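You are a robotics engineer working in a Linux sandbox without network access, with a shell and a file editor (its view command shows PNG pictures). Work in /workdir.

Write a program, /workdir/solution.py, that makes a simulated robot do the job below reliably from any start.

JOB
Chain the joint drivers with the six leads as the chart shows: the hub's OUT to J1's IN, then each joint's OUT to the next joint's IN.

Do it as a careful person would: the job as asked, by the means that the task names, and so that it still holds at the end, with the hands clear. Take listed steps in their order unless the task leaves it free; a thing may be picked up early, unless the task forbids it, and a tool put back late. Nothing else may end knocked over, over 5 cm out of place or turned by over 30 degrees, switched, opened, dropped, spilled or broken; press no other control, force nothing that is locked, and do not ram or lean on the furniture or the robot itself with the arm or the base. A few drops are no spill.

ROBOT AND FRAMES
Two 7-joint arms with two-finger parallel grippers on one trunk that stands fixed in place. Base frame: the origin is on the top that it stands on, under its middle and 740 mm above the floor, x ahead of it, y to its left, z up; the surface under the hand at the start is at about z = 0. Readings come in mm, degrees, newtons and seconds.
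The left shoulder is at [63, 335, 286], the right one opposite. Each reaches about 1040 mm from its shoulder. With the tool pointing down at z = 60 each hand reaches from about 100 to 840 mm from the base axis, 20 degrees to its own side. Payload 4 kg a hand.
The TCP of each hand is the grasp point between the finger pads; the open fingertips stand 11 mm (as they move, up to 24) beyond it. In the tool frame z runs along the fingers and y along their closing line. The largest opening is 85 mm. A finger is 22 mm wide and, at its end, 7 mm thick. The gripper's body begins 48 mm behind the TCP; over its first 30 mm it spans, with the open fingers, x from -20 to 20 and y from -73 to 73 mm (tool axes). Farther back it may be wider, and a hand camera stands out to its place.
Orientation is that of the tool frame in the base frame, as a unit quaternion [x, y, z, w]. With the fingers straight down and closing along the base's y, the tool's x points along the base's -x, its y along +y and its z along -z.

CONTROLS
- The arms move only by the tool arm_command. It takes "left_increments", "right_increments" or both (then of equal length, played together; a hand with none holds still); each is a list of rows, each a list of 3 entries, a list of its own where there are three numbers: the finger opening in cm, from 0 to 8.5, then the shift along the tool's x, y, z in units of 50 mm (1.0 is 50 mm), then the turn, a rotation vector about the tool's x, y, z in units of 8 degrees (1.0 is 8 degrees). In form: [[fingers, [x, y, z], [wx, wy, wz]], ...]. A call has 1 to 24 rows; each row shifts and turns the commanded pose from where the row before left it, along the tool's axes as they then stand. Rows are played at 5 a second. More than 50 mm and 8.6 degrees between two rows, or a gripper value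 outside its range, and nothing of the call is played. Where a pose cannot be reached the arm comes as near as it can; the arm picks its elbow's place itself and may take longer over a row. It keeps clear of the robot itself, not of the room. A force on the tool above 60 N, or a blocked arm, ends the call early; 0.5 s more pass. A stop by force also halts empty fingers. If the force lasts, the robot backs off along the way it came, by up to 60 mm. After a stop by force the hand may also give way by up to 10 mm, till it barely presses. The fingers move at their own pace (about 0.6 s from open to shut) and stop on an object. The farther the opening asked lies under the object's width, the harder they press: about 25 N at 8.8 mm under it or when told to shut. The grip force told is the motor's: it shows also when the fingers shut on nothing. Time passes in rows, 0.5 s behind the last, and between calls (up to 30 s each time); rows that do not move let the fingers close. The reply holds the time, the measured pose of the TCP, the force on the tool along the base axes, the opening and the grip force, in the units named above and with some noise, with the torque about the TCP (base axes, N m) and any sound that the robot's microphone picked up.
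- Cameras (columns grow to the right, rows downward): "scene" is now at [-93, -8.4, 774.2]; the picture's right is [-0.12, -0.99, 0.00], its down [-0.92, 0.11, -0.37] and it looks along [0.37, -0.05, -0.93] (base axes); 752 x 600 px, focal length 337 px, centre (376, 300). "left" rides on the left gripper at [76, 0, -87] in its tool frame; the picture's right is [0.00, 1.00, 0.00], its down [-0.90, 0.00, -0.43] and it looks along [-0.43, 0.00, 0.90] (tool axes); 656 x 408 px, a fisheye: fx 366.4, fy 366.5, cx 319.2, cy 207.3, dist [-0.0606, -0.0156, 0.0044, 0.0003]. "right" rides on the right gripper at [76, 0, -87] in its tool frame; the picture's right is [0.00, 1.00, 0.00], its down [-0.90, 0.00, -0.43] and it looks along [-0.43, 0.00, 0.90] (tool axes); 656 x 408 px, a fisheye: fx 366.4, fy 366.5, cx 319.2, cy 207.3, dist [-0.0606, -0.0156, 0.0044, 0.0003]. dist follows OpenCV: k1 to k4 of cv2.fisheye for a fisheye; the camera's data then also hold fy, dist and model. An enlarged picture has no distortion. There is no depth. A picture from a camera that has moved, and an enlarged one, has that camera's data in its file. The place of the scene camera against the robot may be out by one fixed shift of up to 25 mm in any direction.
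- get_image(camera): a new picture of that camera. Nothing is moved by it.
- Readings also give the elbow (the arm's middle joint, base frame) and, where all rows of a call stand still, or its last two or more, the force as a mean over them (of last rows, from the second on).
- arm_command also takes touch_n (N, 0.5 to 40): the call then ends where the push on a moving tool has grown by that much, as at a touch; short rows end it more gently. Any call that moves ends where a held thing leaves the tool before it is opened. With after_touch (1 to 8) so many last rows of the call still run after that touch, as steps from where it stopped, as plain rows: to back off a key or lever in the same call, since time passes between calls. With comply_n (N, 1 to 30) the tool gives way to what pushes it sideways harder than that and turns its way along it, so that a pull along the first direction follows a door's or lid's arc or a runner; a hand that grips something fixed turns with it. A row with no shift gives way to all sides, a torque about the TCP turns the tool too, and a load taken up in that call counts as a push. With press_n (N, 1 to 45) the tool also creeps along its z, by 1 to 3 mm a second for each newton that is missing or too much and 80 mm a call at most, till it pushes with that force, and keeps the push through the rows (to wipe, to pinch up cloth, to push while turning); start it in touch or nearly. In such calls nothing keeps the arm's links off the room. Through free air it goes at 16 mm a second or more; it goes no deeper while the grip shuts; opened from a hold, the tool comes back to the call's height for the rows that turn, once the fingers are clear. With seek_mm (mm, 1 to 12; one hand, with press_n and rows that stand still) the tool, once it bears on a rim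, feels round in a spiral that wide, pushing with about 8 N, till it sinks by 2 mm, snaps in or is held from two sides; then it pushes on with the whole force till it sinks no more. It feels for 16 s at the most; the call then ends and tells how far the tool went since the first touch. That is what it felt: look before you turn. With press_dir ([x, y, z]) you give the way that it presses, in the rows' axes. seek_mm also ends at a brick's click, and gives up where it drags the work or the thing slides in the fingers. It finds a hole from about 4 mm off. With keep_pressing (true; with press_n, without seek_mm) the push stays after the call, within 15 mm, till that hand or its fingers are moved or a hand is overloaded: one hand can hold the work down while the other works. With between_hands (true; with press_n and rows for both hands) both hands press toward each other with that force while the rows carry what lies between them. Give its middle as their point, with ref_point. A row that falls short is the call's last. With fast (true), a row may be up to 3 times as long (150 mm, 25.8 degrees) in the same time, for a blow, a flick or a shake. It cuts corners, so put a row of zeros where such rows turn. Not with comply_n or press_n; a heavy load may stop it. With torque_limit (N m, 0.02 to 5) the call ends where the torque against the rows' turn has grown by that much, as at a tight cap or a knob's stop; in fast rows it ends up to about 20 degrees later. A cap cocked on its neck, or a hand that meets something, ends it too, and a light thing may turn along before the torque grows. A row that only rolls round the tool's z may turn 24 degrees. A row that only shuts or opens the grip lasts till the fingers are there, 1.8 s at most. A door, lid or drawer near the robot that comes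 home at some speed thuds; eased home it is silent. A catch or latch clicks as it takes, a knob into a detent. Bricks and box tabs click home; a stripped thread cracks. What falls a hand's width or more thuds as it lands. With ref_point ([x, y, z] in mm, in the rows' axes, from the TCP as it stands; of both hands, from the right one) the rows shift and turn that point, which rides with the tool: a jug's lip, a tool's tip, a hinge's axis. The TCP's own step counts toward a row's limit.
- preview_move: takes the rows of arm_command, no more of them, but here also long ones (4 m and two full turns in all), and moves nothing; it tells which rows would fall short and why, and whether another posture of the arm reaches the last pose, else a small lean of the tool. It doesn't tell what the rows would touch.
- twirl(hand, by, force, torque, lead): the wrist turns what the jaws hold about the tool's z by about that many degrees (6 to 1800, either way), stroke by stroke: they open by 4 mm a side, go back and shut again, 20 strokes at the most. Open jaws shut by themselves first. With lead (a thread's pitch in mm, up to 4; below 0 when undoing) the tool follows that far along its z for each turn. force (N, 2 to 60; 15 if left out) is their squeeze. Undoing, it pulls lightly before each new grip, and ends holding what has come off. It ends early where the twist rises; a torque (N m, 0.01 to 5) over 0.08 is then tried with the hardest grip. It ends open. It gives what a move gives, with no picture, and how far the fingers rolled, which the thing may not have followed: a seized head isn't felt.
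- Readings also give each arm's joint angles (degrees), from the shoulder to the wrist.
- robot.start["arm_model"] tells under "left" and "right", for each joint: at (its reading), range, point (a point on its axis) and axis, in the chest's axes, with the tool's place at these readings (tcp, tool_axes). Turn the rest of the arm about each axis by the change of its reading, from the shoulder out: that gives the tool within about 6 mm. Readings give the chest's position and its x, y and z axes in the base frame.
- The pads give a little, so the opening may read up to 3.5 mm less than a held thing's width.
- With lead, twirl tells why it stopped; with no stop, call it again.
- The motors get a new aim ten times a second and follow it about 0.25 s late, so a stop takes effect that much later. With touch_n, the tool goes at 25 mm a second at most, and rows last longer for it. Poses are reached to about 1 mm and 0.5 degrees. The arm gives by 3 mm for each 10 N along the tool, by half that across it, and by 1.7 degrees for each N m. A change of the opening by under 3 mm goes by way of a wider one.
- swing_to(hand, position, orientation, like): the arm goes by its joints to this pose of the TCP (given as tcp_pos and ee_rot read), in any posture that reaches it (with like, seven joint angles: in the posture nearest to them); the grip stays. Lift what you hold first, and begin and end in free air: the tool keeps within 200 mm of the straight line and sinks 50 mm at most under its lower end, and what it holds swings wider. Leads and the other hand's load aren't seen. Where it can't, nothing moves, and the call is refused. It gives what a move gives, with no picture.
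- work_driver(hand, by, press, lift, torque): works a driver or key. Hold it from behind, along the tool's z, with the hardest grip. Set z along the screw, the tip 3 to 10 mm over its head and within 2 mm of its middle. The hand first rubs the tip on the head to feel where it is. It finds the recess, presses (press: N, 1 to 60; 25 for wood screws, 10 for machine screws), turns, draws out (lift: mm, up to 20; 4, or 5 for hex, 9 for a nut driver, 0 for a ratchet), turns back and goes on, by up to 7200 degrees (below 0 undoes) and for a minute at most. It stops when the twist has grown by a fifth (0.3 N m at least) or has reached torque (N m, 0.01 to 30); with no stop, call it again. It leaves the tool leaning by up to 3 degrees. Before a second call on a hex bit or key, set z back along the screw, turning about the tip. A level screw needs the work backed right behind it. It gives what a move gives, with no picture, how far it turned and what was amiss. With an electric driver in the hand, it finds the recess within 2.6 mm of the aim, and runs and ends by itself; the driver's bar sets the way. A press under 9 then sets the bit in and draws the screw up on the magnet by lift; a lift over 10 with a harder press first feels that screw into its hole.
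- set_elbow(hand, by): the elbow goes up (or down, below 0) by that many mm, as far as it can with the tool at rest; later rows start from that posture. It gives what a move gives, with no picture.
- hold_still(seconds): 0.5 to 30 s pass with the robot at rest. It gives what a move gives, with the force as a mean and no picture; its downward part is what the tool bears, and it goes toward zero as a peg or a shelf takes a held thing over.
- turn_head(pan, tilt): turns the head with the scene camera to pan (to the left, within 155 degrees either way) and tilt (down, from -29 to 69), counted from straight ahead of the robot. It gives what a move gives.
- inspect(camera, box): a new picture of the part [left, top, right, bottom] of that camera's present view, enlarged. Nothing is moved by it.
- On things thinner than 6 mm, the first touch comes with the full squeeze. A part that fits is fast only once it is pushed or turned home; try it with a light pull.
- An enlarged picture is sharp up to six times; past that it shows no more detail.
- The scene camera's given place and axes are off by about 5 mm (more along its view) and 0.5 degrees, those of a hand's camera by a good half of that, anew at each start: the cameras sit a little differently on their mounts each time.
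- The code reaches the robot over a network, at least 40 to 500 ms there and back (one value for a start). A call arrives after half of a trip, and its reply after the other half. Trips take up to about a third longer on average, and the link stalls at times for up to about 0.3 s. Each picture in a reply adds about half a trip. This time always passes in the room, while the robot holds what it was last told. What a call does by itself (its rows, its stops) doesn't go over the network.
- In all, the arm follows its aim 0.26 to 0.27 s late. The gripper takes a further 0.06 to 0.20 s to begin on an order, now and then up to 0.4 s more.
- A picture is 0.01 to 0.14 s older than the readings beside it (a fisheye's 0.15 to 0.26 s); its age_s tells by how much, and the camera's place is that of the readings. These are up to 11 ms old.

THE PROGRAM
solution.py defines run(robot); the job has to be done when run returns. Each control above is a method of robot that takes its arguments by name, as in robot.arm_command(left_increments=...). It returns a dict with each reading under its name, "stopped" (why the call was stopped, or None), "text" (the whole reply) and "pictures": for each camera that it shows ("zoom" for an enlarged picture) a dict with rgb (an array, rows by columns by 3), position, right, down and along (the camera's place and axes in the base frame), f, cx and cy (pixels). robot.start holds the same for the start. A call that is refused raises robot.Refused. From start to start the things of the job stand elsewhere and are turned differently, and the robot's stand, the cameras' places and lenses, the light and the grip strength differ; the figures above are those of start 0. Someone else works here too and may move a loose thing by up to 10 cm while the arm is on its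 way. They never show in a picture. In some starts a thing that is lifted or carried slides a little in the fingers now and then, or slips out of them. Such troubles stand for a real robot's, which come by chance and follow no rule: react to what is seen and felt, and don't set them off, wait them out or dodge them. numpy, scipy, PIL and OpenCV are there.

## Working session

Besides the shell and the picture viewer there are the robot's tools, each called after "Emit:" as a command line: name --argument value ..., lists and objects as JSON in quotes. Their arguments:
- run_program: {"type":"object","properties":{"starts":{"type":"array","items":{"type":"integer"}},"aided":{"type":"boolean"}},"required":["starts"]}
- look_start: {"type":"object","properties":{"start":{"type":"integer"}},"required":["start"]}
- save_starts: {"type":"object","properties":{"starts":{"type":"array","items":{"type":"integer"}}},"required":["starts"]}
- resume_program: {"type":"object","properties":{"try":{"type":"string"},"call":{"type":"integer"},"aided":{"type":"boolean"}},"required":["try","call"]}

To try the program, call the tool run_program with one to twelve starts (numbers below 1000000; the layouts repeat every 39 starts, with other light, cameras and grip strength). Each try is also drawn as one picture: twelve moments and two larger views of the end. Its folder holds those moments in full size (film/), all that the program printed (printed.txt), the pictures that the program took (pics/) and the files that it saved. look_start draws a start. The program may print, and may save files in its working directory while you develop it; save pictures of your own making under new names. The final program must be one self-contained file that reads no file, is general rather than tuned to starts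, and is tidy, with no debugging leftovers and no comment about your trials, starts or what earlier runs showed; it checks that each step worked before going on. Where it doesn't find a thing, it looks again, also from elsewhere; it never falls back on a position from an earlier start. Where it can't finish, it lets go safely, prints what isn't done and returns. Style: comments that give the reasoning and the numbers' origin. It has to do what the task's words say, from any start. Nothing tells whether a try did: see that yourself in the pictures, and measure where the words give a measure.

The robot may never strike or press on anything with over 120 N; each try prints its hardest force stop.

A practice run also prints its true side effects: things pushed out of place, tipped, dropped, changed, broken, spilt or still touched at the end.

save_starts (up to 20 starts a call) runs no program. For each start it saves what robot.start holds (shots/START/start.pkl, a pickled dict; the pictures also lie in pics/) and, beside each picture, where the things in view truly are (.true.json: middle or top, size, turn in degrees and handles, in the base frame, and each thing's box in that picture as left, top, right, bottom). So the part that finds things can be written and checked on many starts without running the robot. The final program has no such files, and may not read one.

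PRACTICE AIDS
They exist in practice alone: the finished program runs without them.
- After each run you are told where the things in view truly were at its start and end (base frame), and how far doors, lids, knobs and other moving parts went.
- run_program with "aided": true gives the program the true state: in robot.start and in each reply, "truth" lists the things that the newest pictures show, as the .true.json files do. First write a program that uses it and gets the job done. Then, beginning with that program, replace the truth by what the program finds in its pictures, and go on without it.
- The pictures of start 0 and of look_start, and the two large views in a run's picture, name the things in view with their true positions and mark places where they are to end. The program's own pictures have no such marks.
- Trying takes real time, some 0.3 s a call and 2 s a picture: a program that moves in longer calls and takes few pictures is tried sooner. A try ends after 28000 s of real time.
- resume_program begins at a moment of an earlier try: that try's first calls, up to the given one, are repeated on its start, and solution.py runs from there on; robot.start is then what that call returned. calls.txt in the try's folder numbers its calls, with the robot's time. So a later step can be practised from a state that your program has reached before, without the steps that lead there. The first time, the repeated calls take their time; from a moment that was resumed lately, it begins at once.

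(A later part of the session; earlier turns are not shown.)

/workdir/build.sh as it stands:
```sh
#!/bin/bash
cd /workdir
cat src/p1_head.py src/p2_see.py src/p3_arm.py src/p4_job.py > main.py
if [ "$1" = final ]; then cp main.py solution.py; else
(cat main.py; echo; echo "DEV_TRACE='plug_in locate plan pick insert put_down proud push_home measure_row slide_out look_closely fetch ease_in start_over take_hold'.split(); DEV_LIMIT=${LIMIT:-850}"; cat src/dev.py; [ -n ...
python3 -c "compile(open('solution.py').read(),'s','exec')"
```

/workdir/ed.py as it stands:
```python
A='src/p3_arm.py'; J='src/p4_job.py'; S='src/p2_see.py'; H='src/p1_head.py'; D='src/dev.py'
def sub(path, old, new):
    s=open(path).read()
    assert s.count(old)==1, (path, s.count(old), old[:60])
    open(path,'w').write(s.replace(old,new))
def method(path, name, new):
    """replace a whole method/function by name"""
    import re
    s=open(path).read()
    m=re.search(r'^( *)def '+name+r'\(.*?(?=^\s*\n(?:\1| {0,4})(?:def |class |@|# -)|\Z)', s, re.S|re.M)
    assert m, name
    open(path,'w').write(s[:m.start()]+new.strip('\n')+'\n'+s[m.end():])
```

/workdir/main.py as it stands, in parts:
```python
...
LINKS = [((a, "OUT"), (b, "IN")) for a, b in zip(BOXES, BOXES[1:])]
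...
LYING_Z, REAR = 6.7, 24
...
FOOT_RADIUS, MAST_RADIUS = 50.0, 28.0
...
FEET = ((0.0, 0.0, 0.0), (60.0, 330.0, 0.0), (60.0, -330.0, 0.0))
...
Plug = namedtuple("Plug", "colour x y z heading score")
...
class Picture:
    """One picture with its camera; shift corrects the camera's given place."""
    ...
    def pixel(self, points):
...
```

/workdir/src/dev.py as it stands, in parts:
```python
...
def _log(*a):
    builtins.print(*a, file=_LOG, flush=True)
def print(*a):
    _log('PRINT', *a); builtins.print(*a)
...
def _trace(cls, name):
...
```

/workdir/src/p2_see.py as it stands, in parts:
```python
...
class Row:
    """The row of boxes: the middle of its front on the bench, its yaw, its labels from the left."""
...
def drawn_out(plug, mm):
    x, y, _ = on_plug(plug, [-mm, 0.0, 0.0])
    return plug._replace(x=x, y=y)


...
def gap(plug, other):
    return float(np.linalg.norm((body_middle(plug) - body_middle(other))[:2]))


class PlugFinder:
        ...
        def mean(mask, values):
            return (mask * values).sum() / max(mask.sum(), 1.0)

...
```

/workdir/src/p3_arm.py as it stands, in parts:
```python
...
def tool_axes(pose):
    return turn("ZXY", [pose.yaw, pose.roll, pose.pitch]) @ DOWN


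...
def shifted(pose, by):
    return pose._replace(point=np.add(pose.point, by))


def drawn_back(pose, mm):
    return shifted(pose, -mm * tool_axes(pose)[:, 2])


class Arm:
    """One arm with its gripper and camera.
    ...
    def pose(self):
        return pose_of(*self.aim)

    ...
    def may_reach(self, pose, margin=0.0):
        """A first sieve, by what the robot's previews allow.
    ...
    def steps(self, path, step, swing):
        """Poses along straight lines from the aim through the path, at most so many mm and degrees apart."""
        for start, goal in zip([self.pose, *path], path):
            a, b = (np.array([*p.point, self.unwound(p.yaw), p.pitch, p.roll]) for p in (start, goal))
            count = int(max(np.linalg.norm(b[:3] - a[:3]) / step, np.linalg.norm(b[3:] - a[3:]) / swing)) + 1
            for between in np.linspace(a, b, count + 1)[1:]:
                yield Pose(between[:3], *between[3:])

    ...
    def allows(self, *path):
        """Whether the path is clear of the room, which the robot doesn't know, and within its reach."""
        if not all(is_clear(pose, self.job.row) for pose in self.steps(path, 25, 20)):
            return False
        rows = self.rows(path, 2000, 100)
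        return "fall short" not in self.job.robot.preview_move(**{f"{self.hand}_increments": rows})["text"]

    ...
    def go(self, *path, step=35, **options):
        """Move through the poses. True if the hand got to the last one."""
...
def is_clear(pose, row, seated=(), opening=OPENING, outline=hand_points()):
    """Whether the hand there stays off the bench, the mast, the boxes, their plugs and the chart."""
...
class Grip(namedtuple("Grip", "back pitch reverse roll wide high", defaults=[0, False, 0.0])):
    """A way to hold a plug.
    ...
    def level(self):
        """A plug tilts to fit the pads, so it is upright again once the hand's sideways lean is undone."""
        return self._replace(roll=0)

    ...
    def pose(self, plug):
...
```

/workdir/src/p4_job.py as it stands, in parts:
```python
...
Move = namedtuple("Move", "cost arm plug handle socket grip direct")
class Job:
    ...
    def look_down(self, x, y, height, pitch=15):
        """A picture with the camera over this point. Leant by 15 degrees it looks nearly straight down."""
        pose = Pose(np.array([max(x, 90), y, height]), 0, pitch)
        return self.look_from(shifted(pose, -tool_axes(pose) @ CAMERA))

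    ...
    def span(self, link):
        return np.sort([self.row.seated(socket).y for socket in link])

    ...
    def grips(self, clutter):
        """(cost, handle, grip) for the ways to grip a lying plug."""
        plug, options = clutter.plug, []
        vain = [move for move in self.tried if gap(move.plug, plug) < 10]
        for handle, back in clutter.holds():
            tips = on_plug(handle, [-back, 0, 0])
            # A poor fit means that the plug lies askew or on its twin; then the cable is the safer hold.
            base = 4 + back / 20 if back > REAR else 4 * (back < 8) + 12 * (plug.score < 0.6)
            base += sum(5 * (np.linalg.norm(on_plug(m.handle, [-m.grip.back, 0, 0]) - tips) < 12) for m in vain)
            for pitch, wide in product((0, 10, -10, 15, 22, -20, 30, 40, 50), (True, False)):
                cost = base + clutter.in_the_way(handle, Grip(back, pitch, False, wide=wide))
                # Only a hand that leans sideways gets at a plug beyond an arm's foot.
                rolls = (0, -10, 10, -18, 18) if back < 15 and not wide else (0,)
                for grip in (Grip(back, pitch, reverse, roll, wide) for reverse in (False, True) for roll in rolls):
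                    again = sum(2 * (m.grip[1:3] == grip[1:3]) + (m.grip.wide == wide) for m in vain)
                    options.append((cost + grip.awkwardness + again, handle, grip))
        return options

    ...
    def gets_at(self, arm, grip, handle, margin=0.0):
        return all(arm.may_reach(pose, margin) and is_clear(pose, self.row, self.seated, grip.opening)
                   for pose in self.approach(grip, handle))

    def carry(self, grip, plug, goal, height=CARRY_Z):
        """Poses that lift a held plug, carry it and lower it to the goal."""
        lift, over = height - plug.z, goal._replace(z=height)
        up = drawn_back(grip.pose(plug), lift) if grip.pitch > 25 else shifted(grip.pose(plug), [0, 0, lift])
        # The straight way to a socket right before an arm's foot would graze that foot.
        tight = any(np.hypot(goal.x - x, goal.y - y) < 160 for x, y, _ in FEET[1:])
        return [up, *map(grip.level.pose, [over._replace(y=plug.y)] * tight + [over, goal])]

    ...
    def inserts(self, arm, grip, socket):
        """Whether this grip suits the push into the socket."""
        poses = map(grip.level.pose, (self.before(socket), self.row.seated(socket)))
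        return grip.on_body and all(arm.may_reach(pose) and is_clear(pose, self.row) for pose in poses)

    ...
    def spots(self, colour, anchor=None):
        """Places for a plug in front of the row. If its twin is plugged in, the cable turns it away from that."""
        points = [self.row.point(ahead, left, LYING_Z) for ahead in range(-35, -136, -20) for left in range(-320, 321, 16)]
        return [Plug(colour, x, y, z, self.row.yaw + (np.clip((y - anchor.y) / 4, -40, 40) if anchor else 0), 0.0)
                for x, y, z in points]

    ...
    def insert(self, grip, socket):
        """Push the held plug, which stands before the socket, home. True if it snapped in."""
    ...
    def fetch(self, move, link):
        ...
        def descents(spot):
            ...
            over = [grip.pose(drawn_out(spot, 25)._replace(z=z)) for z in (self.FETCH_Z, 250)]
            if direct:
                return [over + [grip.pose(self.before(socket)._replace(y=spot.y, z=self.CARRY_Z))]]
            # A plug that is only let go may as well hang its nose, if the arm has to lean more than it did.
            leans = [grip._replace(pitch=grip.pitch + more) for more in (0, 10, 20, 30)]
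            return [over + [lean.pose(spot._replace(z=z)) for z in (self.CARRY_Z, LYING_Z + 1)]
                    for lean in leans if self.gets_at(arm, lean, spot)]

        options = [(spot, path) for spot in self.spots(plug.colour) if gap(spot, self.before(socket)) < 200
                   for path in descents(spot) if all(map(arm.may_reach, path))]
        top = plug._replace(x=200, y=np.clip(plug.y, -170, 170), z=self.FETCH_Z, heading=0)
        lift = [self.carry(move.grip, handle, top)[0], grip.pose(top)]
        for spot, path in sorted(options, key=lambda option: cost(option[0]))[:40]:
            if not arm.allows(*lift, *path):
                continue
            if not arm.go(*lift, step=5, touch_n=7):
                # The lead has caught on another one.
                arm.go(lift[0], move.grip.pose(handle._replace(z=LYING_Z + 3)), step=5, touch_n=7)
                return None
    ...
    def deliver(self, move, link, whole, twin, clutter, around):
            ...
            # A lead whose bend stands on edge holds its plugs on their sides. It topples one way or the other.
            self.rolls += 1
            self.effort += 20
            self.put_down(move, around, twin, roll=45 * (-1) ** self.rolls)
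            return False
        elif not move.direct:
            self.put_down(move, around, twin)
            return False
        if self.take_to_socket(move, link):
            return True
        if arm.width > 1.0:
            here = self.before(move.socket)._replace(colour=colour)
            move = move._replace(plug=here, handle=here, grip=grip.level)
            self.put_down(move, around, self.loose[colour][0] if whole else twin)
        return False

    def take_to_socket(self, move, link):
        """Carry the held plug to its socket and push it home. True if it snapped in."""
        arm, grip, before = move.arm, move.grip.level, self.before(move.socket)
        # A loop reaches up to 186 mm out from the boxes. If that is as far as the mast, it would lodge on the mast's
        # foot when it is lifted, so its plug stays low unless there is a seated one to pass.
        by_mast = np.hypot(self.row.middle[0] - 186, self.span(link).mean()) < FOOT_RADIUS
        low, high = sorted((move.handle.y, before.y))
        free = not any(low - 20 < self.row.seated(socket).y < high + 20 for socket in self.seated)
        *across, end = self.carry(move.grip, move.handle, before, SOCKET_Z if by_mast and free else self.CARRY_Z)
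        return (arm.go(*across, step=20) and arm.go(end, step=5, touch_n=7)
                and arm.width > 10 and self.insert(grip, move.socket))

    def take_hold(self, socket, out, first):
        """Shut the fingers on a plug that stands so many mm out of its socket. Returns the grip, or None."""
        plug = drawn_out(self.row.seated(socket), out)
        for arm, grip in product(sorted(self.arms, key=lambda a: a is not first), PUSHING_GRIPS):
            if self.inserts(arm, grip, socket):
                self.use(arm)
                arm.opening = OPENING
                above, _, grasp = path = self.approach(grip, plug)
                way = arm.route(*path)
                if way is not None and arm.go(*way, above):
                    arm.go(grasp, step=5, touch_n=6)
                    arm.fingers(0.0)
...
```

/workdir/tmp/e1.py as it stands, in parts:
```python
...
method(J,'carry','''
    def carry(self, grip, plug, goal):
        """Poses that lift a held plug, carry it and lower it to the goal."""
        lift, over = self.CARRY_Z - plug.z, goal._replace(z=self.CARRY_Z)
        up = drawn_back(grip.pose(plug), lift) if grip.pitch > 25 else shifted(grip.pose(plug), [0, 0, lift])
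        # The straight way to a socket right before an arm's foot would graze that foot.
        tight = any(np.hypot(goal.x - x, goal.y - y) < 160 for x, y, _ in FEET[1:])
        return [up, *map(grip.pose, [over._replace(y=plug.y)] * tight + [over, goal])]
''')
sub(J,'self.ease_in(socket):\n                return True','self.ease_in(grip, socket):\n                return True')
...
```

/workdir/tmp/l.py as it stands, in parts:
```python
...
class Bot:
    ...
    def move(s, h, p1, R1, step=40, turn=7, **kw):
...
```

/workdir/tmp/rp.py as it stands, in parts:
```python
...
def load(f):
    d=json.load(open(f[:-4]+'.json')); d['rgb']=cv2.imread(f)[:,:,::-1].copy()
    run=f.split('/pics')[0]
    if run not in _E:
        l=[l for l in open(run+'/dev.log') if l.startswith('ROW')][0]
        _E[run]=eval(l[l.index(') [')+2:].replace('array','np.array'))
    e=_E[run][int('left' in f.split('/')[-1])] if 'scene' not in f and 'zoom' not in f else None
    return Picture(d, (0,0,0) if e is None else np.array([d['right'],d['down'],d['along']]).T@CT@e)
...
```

View /workdir/tmp/m.png

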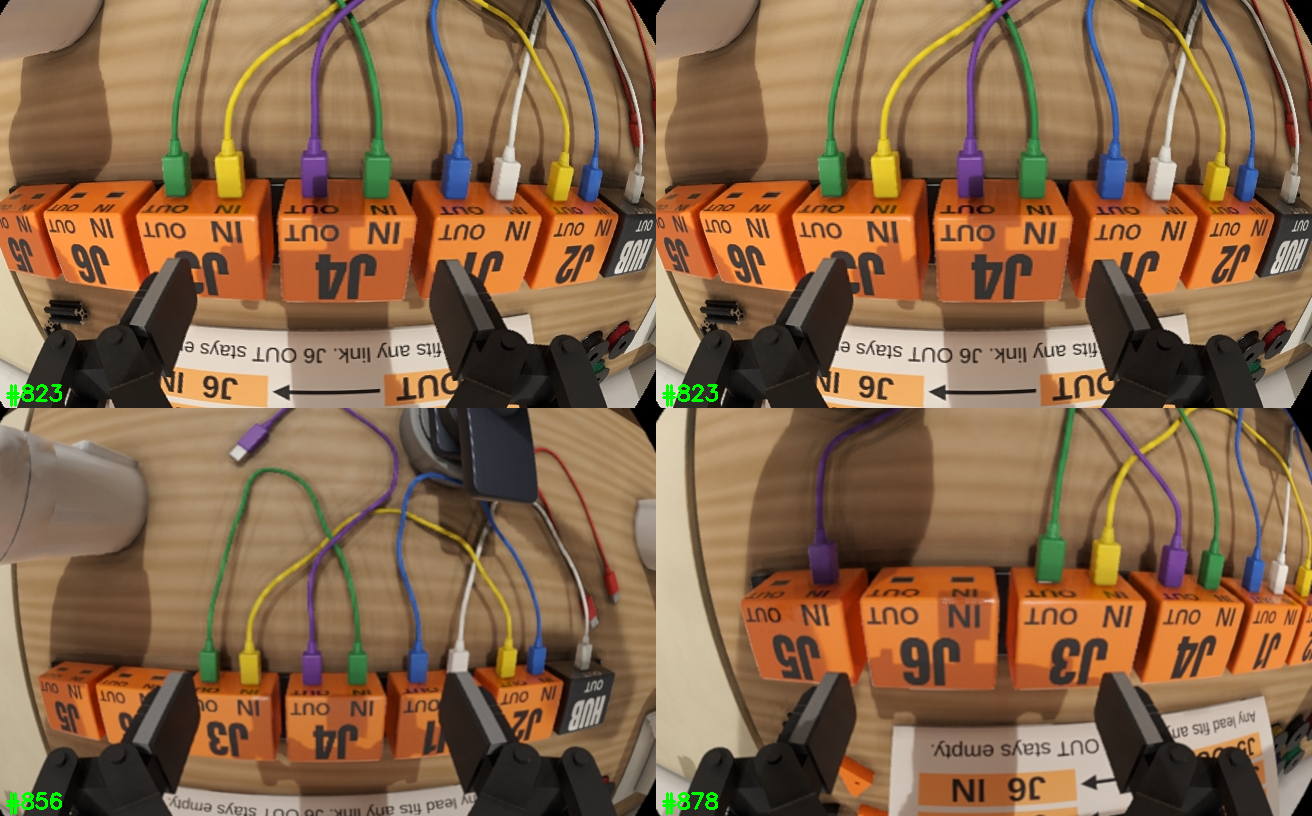

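```bash
cd /workdir && cat > tmp/e4.py <<'E'
from ed import *
method(J, 'carry', '''    def carry(self, grip, plug, goal):
        """Poses that lift a held plug, carry it and lower it to the goal."""
        lift, over = self.CARRY_Z - plug.z, goal._replace(z=self.CARRY_Z)
        up = drawn_back(grip.pose(plug), lift) if grip.pitch > 25 else shifted(grip.pose(plug), [0, 0, lift])
        # The straight way to a socket right before an arm's foot would graze that foot.
        tight = any(np.hypot(goal.x - x, goal.y - y) < 160 for x, y, _ in FEET[1:])
        return [up, *map(grip.level.pose, [over._replace(y=plug.y)] * tight + [over, goal])]
''')
method(J, 'take_to_socket', '''    def take_to_socket(self, move, link):
        """Carry the held plug to its socket and push it home. True if it snapped in."""
        arm, grip = move.arm, move.grip.level
        *across, end = self.tuck(move, link) or self.carry(move.grip, move.handle, self.before(move.socket))
        return (arm.go(*across, step=20) and arm.go(end, step=5, touch_n=7)
                and arm.width > 10 and self.insert(grip, move.socket))

    def tuck(self, move, link):
        """A way to the socket for a lead whose loop reaches a foot of the robot, or None.

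        Off the bench the loop would lodge against that foot. So the plug first slides along the bench, to where
        the loop lies under the foot's rim.
        """
        # A loop reaches up to 186 mm out from the boxes.
        tip, before = (self.row.middle[0] - 186, self.span(link).mean(), 0), self.before(move.socket)
        if np.linalg.norm(np.subtract(FEET, tip), axis=1).min() > FOOT_RADIUS or not set(link) & set(self.seated):
            return None
        back, grip = drawn_out(before, 30), move.grip.level
        path = [move.grip.pose(move.handle._replace(z=LYING_Z + 2)),
                *map(grip.pose, (back._replace(z=LYING_Z + 2), back, before))]
        slide = move.arm.steps(path[:2], 10, 10)
        return path if all(is_clear(p, self.row, self.seated) for p in slide) and move.arm.allows(*path) else None
''')
sub(J, '''        options = [(spot, path) for spot in self.spots(plug.colour) if gap(spot, self.before(socket)) < 200
                   for path in descents(spot) if all(map(arm.may_reach, path))]''',
'''        options = [(spot, path) for spot in self.spots(plug.colour)
                   if gap(spot, self.before(socket)) < 200 or not direct
                   for path in descents(spot) if all(map(arm.may_reach, path))]''')
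sub(J, "rolls = (0, -10, 10, -18, 18) if back < 15 and not wide else (0,)", "rolls = (0, -10, 10, -18, 18) if back <= 20 and not wide else (0,)")
E
PYTHONPATH=. python3 tmp/e4.py && cat > tmp/x_loop.py <<'E'

del LINKS[2:]
def _choose(self, link):
    return ['white', 'blue'][LINKS.index(link)]
Job.choose_lead = _choose
_pi = Job.plug_in
def _plug_in(self, link):
    _pi(self, link)
    if link == LINKS[1] and any(s in self.seated for s in link):
        _log('SIDE')
        self.look_down(130, -130, 260, 35)
Job.plug_in = _plug_in
_trace(Job, 'tuck')
E
LIMIT=750 ./build.sh tmp/x_loop.py && cat > tmp/t_r2.py <<'E'
import sys; sys.path.insert(0,'/workdir/tmp')
from rp import *
job=Job(R); job.row=Row((216.2,-110),0,"HUB J2 J1 J4 J3 J6 J5".split())
for p,s in ((Plug('purple',177,-390.7,LYING_Z,-11,1),('J4','OUT')),(Plug('purple',168,-442,LYING_Z,-11,1),('J5','IN'))):
  for arm in job.arms:
    print(p.y,arm.hand,[f'{b}/{pi}{"R"*rv}r{ro}{"*"*job.inserts(arm,Grip(b,pi,bool(rv),ro),s)}' for b in (14,17,20,24) for pi in (0,10,-10,15,22) for rv in (0,1) for ro in (0,-10,10,-18,18) if job.gets_at(arm,Grip(b,pi,bool(rv),ro),p)])
E
python3 tmp/t_r2.py; sed -n '/^class Clutter/,$p' src/p2_see.py
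```

```text
-390.7 right ['14/22r10', '14/22r18', '14/22Rr18', '17/22r18', '17/22Rr18', '20/22r18', '20/22Rr18']
-390.7 left ['14/10Rr-10', '17/10Rr-10*', '20/10Rr-10*', '20/10Rr-18*', '24/10Rr-10*', '24/10Rr-18*']
-442 right ['14/10r18', '14/10Rr18', '14/15r18', '14/15Rr18', '14/22r0', '14/22r10', '14/22r18', '14/22Rr0', '14/22Rr10', '14/22Rr18', '17/10r18', '17/10Rr18', '17/15r18', '17/15Rr18', '17/22r10', '17/22r18', '17/22Rr10', '17/22Rr18', '20/15r18', '20/15Rr18', '20/22r10', '20/22r18', '20/22Rr10', '20/22Rr18', '24/22r10', '24/22Rr10']
-442 left ['14/10Rr-18', '17/10Rr-18*', '20/10Rr-18*', '24/10Rr-18*']
class Clutter:
    """What lies round one plug, apart from that plug and its own stretch of cable.

    The cable of a lead that is plugged in hangs up to 42 mm over the bench. Caught between the
    fingers it hooks on the pads and tears its plug out, so it counts for much more than a loose one.
    """

    def __init__(self, finder, plug, spans):
        self.finder, self.plug, plan = finder, plug, finder.plan
        self.course, self.shows = finder.follow(plug)
        # The plug's outline is taken 2 mm wide all round, for its blurred edge.
        swollen = np.array([corners(np.add(part, (-2, 2, 2, 2, 0, 0))) for part in (NOSE, BODY, BOOT)])
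        parts, window = finder.outline(plug, swollen)
        nose, itself = np.zeros((2, *plan.seen.shape), np.uint8)
        nose[window], itself[window] = parts[0] > 0.5, np.max(parts, axis=0) > 0.5
        cv2.polylines(itself, [plan.cell(self.course).round().astype(np.int32)], False, 1, round(9 / plan.step))

        def wider_than(mm, layer):
            return cv2.morphologyEx(layer.astype(np.uint8), cv2.MORPH_OPEN, np.ones((round(mm / plan.step),) * 2)) > 0

        self.loose, self.hanging = np.zeros((2, *plan.seen.shape), bool)
        for name in LEADS:
            # The nose is as colourless as the white lead.
            shows = (finder.shares[name] > 0.6) & ((itself if name == plug.colour else nose * (name == "white")) == 0)
            # A colour fringe is thinner than a cable's 4 mm, a patch of glare wider than a plug's 15.
            shows = wider_than(2, shows) & ~wider_than(30, shows)
            low, high = spans.get(name, (0, 0))
            hangs = (plan.points[..., 1] > low) & (plan.points[..., 1] < high)
            self.hanging |= shows & hangs
            self.loose |= shows & ~hangs
        self.plugs = wider_than(9, self.loose | self.hanging)

    def holds(self):
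        """(handle, back) for each place to grip: the body, the nose, and the cable every 10 mm.

        On the cable, the handle is where the plug would lie if the cable ran straight on from there.
        """
        holds = [(self.plug, back) for back in (14, 17, 20, REAR, 3, -12)]
        for i in range(3, len(self.course) - 2, 2):
            if all(self.shows[i - 1:i + 1]):
                dx, dy, _ = self.course[i - 2] - self.course[i + 2]
                handle = Plug(self.plug.colour, *self.course[i, :2], LYING_Z, np.degrees(np.arctan2(dy, dx)), 0.0)
                holds.append((drawn_out(handle, -30 - 5 * i), 30 + 5 * i))
        return holds

    def area(self, layer, points):
        """Square mm of a layer that show within the outline of these points."""
        (mask,), window = self.finder.outline(Plug(None, 0.0, 0.0, 0.0, 0.0, 0.0), np.array([points]))
        return float((mask * layer[window]).sum()) * self.finder.plan.step ** 2

    def in_the_way(self, handle, grip, goal=None):
        """The cost of what the fingers meet as they come down for this grip and then slide to the goal."""
        def space(half_width, top):
            lean = np.tan(np.radians(grip.pitch))
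            box = [(x - grip.back + lean * z, y, z - LYING_Z)
                   for x in (-13, 13) for y in (-half_width, half_width) for z in (4, top)]
            return np.vstack([on_plug(end, box) for end in (handle, goal or handle)])

        # On the body the tips pass over loose cables beside it; on the cable they would pinch them.
        inner = grip.opening / 2
        return (min(self.area(self.hanging, space(inner + 5, 42)), 80) / 2.5
                + self.area(self.loose, space(inner + 4 if grip.on_cable else 7, 12)) / 8
                + self.area(self.plugs, space(inner + 9, 12)) / 5)

    def covers(self, plug, back):
        """Square mm of other leads that lie over the plug ahead of fingers that grip this far back."""
        box = [(x, y, z) for x in (max(11 - back, BOOT[0]), 12) for y in (-10, 10) for z in (0, 30)]
        flat = np.multiply(box, (1, 0.6, 0.2))
        return self.area(self.hanging, on_plug(plug, box)) + self.area(self.loose, on_plug(plug, flat))

    def crossed(self, spot):
        """Square mm of hanging cable in a strip from the plug to this spot."""
        return self.area(self.hanging, np.vstack([on_plug(p, corners(BODY)) for p in (self.plug, spot)]))

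    def crowding(self, spot):
        """The cost of picking the plug up again from this spot."""
        unseen = self.area(~self.finder.plan.seen, on_plug(spot, corners((-34, 12, 12, 12, 0, 0))))
        near = self.area(self.loose | self.hanging, on_plug(spot, corners((-40, 14, 26, 26, 0, 0))))
        return self.in_the_way(spot, Grip(17, 0, False)) + self.covers(spot, 17) / 10 + near / 100 + unseen / 200
```

Emit:
run_program --starts '[21,60,138,177,216]'

```text
start 21: the program ran to its end; ended at 642 s after 414 calls; force stops 0; side effects: none; picture: runs/031_start21/film.png
truly, at the start (base frame, mm): red lead middle [62.0, 138.0, 3.0]; red plug middle [132.0, 221.0, 7.0], turned -54.0 degrees; red plug middle [162.0, 179.0, 7.0], turned -54.0 degrees; white lead middle [-19.0, 47.0, 3.0]; white plug middle [88.0, 65.0, 7.0], turned -95.0 degrees; white plug middle [84.0, 14.0, 7.0], turned -95.0 degrees; blue lead middle [34.0, -111.0, 4.0]; blue plug middle [106.0, -31.0, 7.0], turned -53.0 degrees; blue plug middle [136.0, -73.0, 7.0], turned -58.0 degrees; yellow lead middle [66.0, -163.0, 4.0]; yellow plug middle [173.0, -137.0, 7.0], turned -86.0 degrees; yellow plug middle [168.0, -186.0, 7.0], turned -91.0 degrees; green lead middle [60.0, -249.0, 3.0]; green plug middle [168.0, -233.0, 7.0], turned -93.0 degrees; green plug middle [161.0, -284.0, 7.0], turned -98.0 degrees; purple lead middle [60.0, -397.0, 3.0]
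truly, at the end (base frame, mm): red lead middle [61.0, 139.0, 3.0]; red plug middle [132.0, 221.0, 7.0], turned -54.0 degrees; red plug middle [162.0, 179.0, 7.0], turned -54.0 degrees; white lead middle [110.0, 72.0, 22.0]; white plug middle [207.0, 148.0, 40.0], turned -90.0 degrees; white plug middle [207.0, -6.0, 40.0], turned -90.0 degrees; blue lead middle [107.0, 21.0, 21.0]; blue plug middle [207.0, 80.0, 40.0], turned -89.0 degrees; blue plug middle [207.0, -42.0, 41.0], turned -90.0 degrees; yellow lead middle [100.0, -52.0, 8.0]; yellow plug middle [181.0, -128.0, 7.0], turned -141.0 degrees; yellow plug middle [140.0, -146.0, 7.0], turned -143.0 degrees; green lead middle [60.0, -249.0, 3.0]; green plug middle [168.0, -233.0, 7.0], turned -93.0 degrees; green plug middle [161.0, -284.0, 7.0], turned -98.0 degrees; purple lead middle [60.0, -397.0, 3.0]
The chain is complete.
seated 4 pops 0 t 641 put_down:4 plug_in:10 insert:5 slide_out:2 tried 10

start 60: the program ran to its end; ended at 406 s after 214 calls; force stops 0; side effects: bus blue lead is still touched; picture: runs/031_start60/film.png
truly, at the start (base frame, mm): red lead middle [62.0, 138.0, 3.0]; red plug middle [132.0, 221.0, 7.0], turned -54.0 degrees; red plug middle [162.0, 179.0, 7.0], turned -54.0 degrees; white lead middle [-18.0, 47.0, 3.0]; white plug middle [88.0, 65.0, 7.0], turned -95.0 degrees; white plug middle [84.0, 13.0, 7.0], turned -95.0 degrees; blue lead middle [34.0, -111.0, 4.0]; blue plug middle [106.0, -31.0, 7.0], turned -53.0 degrees; blue plug middle [136.0, -73.0, 7.0], turned -58.0 degrees; yellow lead middle [66.0, -163.0, 4.0]; yellow plug middle [173.0, -137.0, 7.0], turned -86.0 degrees; yellow plug middle [168.0, -186.0, 7.0], turned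 -91.0 degrees; green lead middle [60.0, -249.0, 3.0]; green plug middle [168.0, -234.0, 7.0], turned -93.0 degrees; green plug middle [161.0, -284.0, 7.0], turned -98.0 degrees; purple lead middle [60.0, -397.0, 3.0]
truly, at the end (base frame, mm): red lead middle [88.0, 140.0, 3.0]; red plug middle [146.0, 233.0, 7.0], turned -48.0 degrees; red plug middle [182.0, 193.0, 7.0], turned -46.0 degrees; white lead middle [109.0, 71.0, 23.0]; white plug middle [207.0, 148.0, 40.0], turned -90.0 degrees; white plug middle [207.0, -6.0, 40.0], turned -90.0 degrees; blue lead middle [104.0, 17.0, 41.0]; blue plug middle [207.0, 80.0, 40.0], turned -90.0 degrees; blue plug middle [207.0, -42.0, 40.0], turned -90.0 degrees; yellow lead middle [101.0, -69.0, 20.0]; yellow plug middle [186.0, -132.0, 9.0], turned 144.0 degrees; yellow plug middle [140.0, -168.0, 8.0], turned -131.0 degrees; green lead middle [60.0, -249.0, 3.0]; green plug middle [168.0, -234.0, 7.0], turned -93.0 degrees; green plug middle [161.0, -284.0, 7.0], turned -98.0 degrees; purple lead middle [60.0, -397.0, 3.0]
The chain is complete.
seated 4 pops 0 t 405 put_down:3 plug_in:7 insert:4 slide_out:1 tried 7

start 138: the program ran to its end; ended at 610 s after 355 calls; force stops 0; side effects: bus blue lead is still touched; picture: runs/031_start138/film.png
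truly, at the start (base frame, mm): red lead middle [62.0, 138.0, 3.0]; red plug middle [132.0, 221.0, 7.0], turned -54.0 degrees; red plug middle [162.0, 179.0, 7.0], turned -54.0 degrees; white lead middle [-19.0, 47.0, 3.0]; white plug middle [88.0, 65.0, 7.0], turned -95.0 degrees; white plug middle [84.0, 14.0, 7.0], turned -95.0 degrees; blue lead middle [34.0, -111.0, 4.0]; blue plug middle [106.0, -31.0, 7.0], turned -53.0 degrees; blue plug middle [136.0, -73.0, 7.0], turned -58.0 degrees; yellow lead middle [66.0, -163.0, 4.0]; yellow plug middle [173.0, -137.0, 7.0], turned -86.0 degrees; yellow plug middle [168.0, -186.0, 7.0], turned -91.0 degrees; green lead middle [60.0, -249.0, 3.0]; green plug middle [168.0, -233.0, 7.0], turned -93.0 degrees; green plug middle [161.0, -284.0, 7.0], turned -98.0 degrees; purple lead middle [60.0, -397.0, 3.0]
truly, at the end (base frame, mm): red lead middle [61.0, 144.0, 3.0]; red plug middle [133.0, 223.0, 7.0], turned -58.0 degrees; red plug middle [164.0, 181.0, 7.0], turned -52.0 degrees; white lead middle [110.0, 68.0, 20.0]; white plug middle [207.0, 148.0, 40.0], turned -90.0 degrees; white plug middle [207.0, -6.0, 40.0], turned -90.0 degrees; blue lead middle [104.0, 18.0, 41.0]; blue plug middle [206.0, 80.0, 40.0], turned -91.0 degrees; blue plug middle [207.0, -42.0, 40.0], turned -91.0 degrees; yellow lead middle [95.0, -53.0, 19.0]; yellow plug middle [171.0, -127.0, 8.0], turned 136.0 degrees; yellow plug middle [130.0, -150.0, 8.0], turned -115.0 degrees; green lead middle [60.0, -249.0, 3.0]; green plug middle [168.0, -233.0, 7.0], turned -93.0 degrees; green plug middle [161.0, -284.0, 7.0], turned -98.0 degrees; purple lead middle [60.0, -397.0, 3.0]
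The chain is complete.
seated 4 pops 0 t 609 put_down:4 plug_in:9 insert:4 slide_out:3 tried 9

start 177: the program ran to its end; ended at 686 s after 390 calls; force stops 0; side effects: bus blue lead is still touched; picture: runs/031_start177/film.png
truly, at the start (base frame, mm): red lead middle [62.0, 138.0, 3.0]; red plug middle [132.0, 221.0, 7.0], turned -54.0 degrees; red plug middle [162.0, 179.0, 7.0], turned -54.0 degrees; white lead middle [-18.0, 47.0, 3.0]; white plug middle [88.0, 65.0, 7.0], turned -95.0 degrees; white plug middle [84.0, 13.0, 7.0], turned -95.0 degrees; blue lead middle [34.0, -111.0, 4.0]; blue plug middle [106.0, -31.0, 7.0], turned -53.0 degrees; blue plug middle [136.0, -73.0, 7.0], turned -58.0 degrees; yellow lead middle [66.0, -163.0, 4.0]; yellow plug middle [173.0, -137.0, 7.0], turned -86.0 degrees; yellow plug middle [168.0, -186.0, 7.0], turned -91.0 degrees; green lead middle [60.0, -249.0, 3.0]; green plug middle [168.0, -234.0, 7.0], turned -93.0 degrees; green plug middle [161.0, -284.0, 7.0], turned -98.0 degrees; purple lead middle [60.0, -397.0, 3.0]
truly, at the end (base frame, mm): red lead middle [102.0, 146.0, 3.0]; red plug middle [138.0, 243.0, 7.0], turned -41.0 degrees; red plug middle [193.0, 216.0, 7.0], turned -41.0 degrees; white lead middle [110.0, 72.0, 21.0]; white plug middle [207.0, 148.0, 40.0], turned -90.0 degrees; white plug middle [207.0, -6.0, 40.0], turned -90.0 degrees; blue lead middle [104.0, 19.0, 40.0]; blue plug middle [206.0, 80.0, 40.0], turned -91.0 degrees; blue plug middle [207.0, -42.0, 40.0], turned -91.0 degrees; yellow lead middle [95.0, -48.0, 20.0]; yellow plug middle [174.0, -123.0, 8.0], turned 139.0 degrees; yellow plug middle [128.0, -143.0, 8.0], turned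 -101.0 degrees; green lead middle [60.0, -249.0, 3.0]; green plug middle [168.0, -234.0, 7.0], turned -93.0 degrees; green plug middle [161.0, -284.0, 7.0], turned -98.0 degrees; purple lead middle [60.0, -397.0, 3.0]
The chain is complete.
seated 4 pops 1 t 685 put_down:4 plug_in:11 insert:5 slide_out:4 fetch:1 start_over:1 tried 11

start 216: the program ran to its end; ended at 387 s after 219 calls; force stops 0; side effects: bus blue lead is still touched; picture: runs/031_start216/film.png
truly, at the start (base frame, mm): red lead middle [62.0, 138.0, 3.0]; red plug middle [132.0, 221.0, 7.0], turned -54.0 degrees; red plug middle [162.0, 179.0, 7.0], turned -54.0 degrees; white lead middle [-19.0, 47.0, 3.0]; white plug middle [88.0, 65.0, 7.0], turned -95.0 degrees; white plug middle [84.0, 14.0, 7.0], turned -95.0 degrees; blue lead middle [34.0, -111.0, 4.0]; blue plug middle [106.0, -31.0, 7.0], turned -53.0 degrees; blue plug middle [136.0, -73.0, 7.0], turned -58.0 degrees; yellow lead middle [66.0, -163.0, 4.0]; yellow plug middle [173.0, -137.0, 7.0], turned -86.0 degrees; yellow plug middle [168.0, -186.0, 7.0], turned -91.0 degrees; green lead middle [60.0, -249.0, 3.0]; green plug middle [168.0, -233.0, 7.0], turned -93.0 degrees; green plug middle [161.0, -284.0, 7.0], turned -98.0 degrees; purple lead middle [60.0, -397.0, 3.0]
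truly, at the end (base frame, mm): red lead middle [87.0, 143.0, 3.0]; red plug middle [147.0, 234.0, 7.0], turned -50.0 degrees; red plug middle [182.0, 193.0, 7.0], turned -47.0 degrees; white lead middle [109.0, 71.0, 23.0]; white plug middle [207.0, 148.0, 40.0], turned -90.0 degrees; white plug middle [207.0, -6.0, 40.0], turned -90.0 degrees; blue lead middle [105.0, 18.0, 40.0]; blue plug middle [207.0, 80.0, 40.0], turned -90.0 degrees; blue plug middle [207.0, -42.0, 40.0], turned -90.0 degrees; yellow lead middle [104.0, -69.0, 19.0]; yellow plug middle [194.0, -123.0, 9.0], turned -141.0 degrees; yellow plug middle [153.0, -170.0, 7.0], turned -138.0 degrees; green lead middle [60.0, -249.0, 3.0]; green plug middle [168.0, -233.0, 7.0], turned -93.0 degrees; green plug middle [161.0, -284.0, 7.0], turned -98.0 degrees; purple lead middle [60.0, -397.0, 3.0]
The chain is complete.
seated 4 pops 0 t 386 put_down:3 plug_in:7 insert:4 slide_out:1 tried 7
```

```bash
cd /workdir; for s in 21 60 138 177 216; do grep -E "^< tuck|SIDE" runs/031_start$s/dev.log | cut -c1-60 | tr '\n' ' '; echo; done; python3 sm.py 031_start21,031_start60,031_start138,031_start216 | grep blu | cut -c1-140; python3 - <<'E'
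import re,glob,cv2,numpy as np,json
from main import Picture
out=[]
for s in (21,60,138,216):
    run=f'031_start{s}'; txt=open(f'runs/{run}/dev.log').read()
    log=[(m.start()) for m in re.finditer(r'#(\d+) (?:get_image|inspect)',txt)]
    pics=[f for f in sorted(glob.glob(f'runs/{run}/pics/*.png'),key=lambda f:int(f.split('/')[-1].split('_')[0])) if not f.split('/')[-1].startswith('000')]
    sides=[m.start() for m in re.finditer('SIDE',txt)]
    for p in (sides[0],sides[-1]):
        f=pics[next(i for i,k in enumerate(log) if k>p)]
        d=json.load(open(f[:-4]+'.json')); d['rgb']=np.zeros((408,656,3),np.uint8)
        u,v=Picture(d).pixel([90,-20,20]).astype(int)
        im=cv2.copyMakeBorder(cv2.imread(f),200,200,200,200,0)[v+200-100:v+200+130,u+200-160:u+200+160]
        im=cv2.resize(im,(560,402),interpolation=cv2.INTER_CUBIC); cv2.putText(im,str(s),(5,20),0,0.7,(0,255,0),2); out.append(im)
cv2.imwrite('tmp/m.png',np.vstack([np.hstack(out[i:i+2]) for i in range(0,len(out),2)]))
E
```

```text
< tuck None < tuck None < tuck None SIDE < tuck None SIDE SIDE < tuck None SIDE 
< tuck None < tuck None < tuck None SIDE < tuck None SIDE 
< tuck None < tuck None < tuck None SIDE SIDE SIDE < tuck None SIDE 
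< tuck None < tuck None < tuck None < tuck None SIDE SIDE SIDE < tuck None SIDE 
< tuck None < tuck None < tuck None SIDE < tuck None SIDE 
5 L289 #205 t318 l blu(113,-27,h35,0.98) J2I c13.8 g24/40 stg put
6 L328 #231 t359 l blu(161,-29,h15,0.98) J2I c3.0 g17/10n dir in
7 L388 #271 t409 l blu(207,-95,h3,0.98) J1O c0.2 g14/0 dir seek seek seek EASE-FAIL NOT-IN
8 L468 #332 t541 l blu(204,-39,h-7,0.80) J1O c15.8 g55/10 stg slide(203,-59)
9 L508 #357 t571 l blu(202,-67,h-15,0.73) J1O c1.0 g20/0 dir EASE in ~
4 L194 #124 t251 r blu(114,-26,h34,0.98) J2I c15.2 g24/40n stg put
5 L229 #146 t293 r blu(160,-28,h15,0.99) J2I c3.0 g17/10n dir in
6 L276 #173 t339 r blu(195,-96,h-18,0.90) J1O c1.9 g24/0 dir in ~
4 L245 #175 t316 l blu(116,-37,h27,0.99) J2I c11.0 g14/30 stg put touch#196
5 L281 #198 t359 l blu(159,-30,h15,0.99) J2I c3.0 g17/10n dir in
6 L340 #237 t418 l blu(206,-96,h-14,0.93) J1O c2.1 g14/-10 dir touch#255 seek high+1.0 ->stg put touch#262
7 L386 #268 t471 l blu(206,66,h23,0.85) J1O c15.2 g45/10 stg slide(188,58)
8 L434 #301 t517 l blu(201,58,h21,0.90) J1O c7.2 g24/-10Rn dir slide(182,51) EASE in ~
4 L201 #131 t246 r blu(113,-26,h34,0.98) J2I c15.2 g24/40n stg put
5 L233 #150 t282 r blu(159,-27,h14,0.98) J2I c2.9 g20/10 dir in
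6 L280 #177 t324 r blu(202,-93,h-13,0.92) J1O c1.4 g20/0 dir touch#191 high+2.2 in ~
```

View /workdir/tmp/m.png

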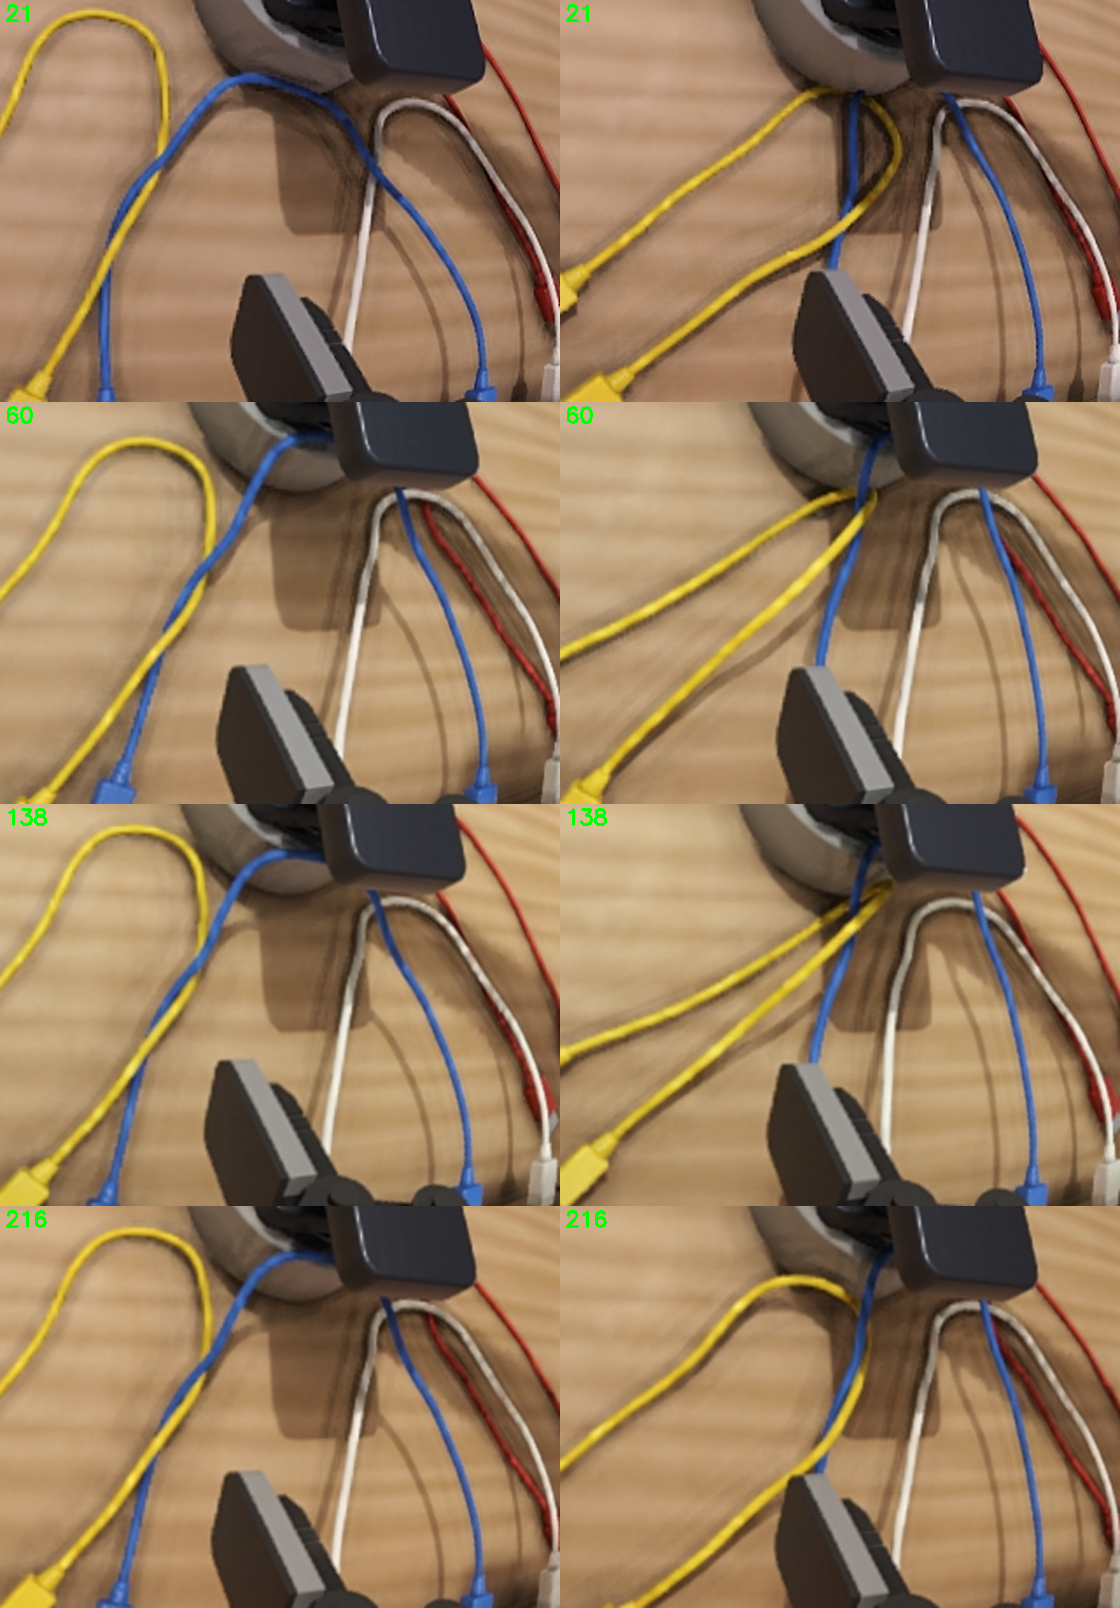

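```bash
cd /workdir && cat > tmp/e5.py <<'E'
from ed import *
method(J, 'take_to_socket', '''    def take_to_socket(self, move, link):
        """Carry the held plug to its socket and push it home. True if it snapped in."""
        arm, grip = move.arm, move.grip.level
        *across, end = self.carry(move.grip, move.handle, self.before(move.socket))
        slide = self.tuck(move, link)
        return ((arm.go(*slide, step=5, touch_n=7) if slide else arm.go(*across, step=20))
                and arm.go(end, step=5, touch_n=7) and arm.width > 10 and self.insert(grip, move.socket))
''')
method(J, 'tuck', '''    def tuck(self, move, link):
        """The way for a lead's second plug if its loop will reach the mast, else None.

        Off the bench the loop lodges on the mast's foot. So the plug slides outward, which draws the loop off,
        and back along the bench, which leaves it lying under the foot's rim.
        """
        # A loop reaches up to 186 mm out from the boxes.
        middle, before = self.span(link).mean(), self.before(move.socket)
        if np.hypot(self.row.middle[0] - 186, middle) > FOOT_RADIUS or not set(link) & set(self.seated):
            return None
        side, low = np.sign(before.y - middle), LYING_Z + 2
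        for back in (20, 10, 0):
            near = drawn_out(before, back)._replace(y=before.y + 16 * side)
            slide = [move.handle._replace(z=low), before._replace(y=before.y + 115 * side, z=low), near._replace(z=low)]
            path = [*map(move.grip.level.pose, slide + [near])]
            if (all(is_clear(pose, self.row, self.seated) for pose in move.arm.steps(path[:3], 10, 10))
                    and move.arm.allows(*path)):
                return path
        return None
''')
E
PYTHONPATH=. python3 tmp/e5.py && LIMIT=750 ./build.sh tmp/x_loop.py && cat > tmp/t_tuck.py <<'E'
import sys; sys.path.insert(0,'/workdir/tmp')
from rp import *
job=Job(R); job.row=Row((216.2,-110),0,"HUB J2 J1 J4 J3 J6 J5".split())
job.seated={('HUB','OUT'):'white',('J1','IN'):'white',('J2','IN'):'blue'}
arm=job.arms[0]
Arm.allows=lambda s,*p: all(is_clear(q,job.row) and s.may_reach(q) for q in s.steps(p,25,20))
for p,g in ((Plug('blue',207,-95,LYING_Z,3,1),Grip(14,0,False)),(Plug('blue',195,-96,LYING_Z,-18,1),Grip(24,0,False)),(Plug('blue',206,-96,LYING_Z,-14,1),Grip(14,-10,False)),(Plug('blue',202,-93,LYING_Z,-13,1),Grip(20,0,False)),(Plug('blue',170,-93,LYING_Z,-13,1),Grip(17,10,False))):
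    q=g.pose(p); arm.aim=q.point,tool_axes(q)
    r=job.tuck(Move(0,arm,p,p,('J1','OUT'),g,True),LINKS[1]); print(g[:3],r and [np.round(x.point) for x in r])
E
python3 tmp/t_tuck.py
```

```text
(14, 0, False) None
(24, 0, False) None
(14, -10, False) None
(20, 0, False) None
(17, 10, False) [array([157., -90.,  30.]), array([ 186., -157.,   30.]), array([166., -58.,  30.]), array([166., -58.,  61.])]
```

```bash
cd /workdir && cat >> tmp/x_loop.py <<'E'
_plan = Job.plan
def _plan2(self, choices):
    if choices[0][1] == ('J1', 'OUT') and ('J2', 'IN') in self.seated:
        self.hands = self.arms[1:]
    return _plan(self, choices)
Job.plan = _plan2
E
LIMIT=750 ./build.sh tmp/x_loop.py && sed -i 's/arm=job.arms\[0\]/arm=job.arms[1]/' tmp/t_tuck.py && python3 tmp/t_tuck.py
```

```text
(14, 0, False) [array([193., -96.,  30.]), array([ 185., -157.,   30.]), array([185., -58.,  30.]), array([185., -58.,  62.])]
(24, 0, False) None
(14, -10, False) None
(20, 0, False) None
(17, 10, False) [array([157., -90.,  30.]), array([ 186., -157.,   30.]), array([166., -58.,  30.]), array([166., -58.,  61.])]
```

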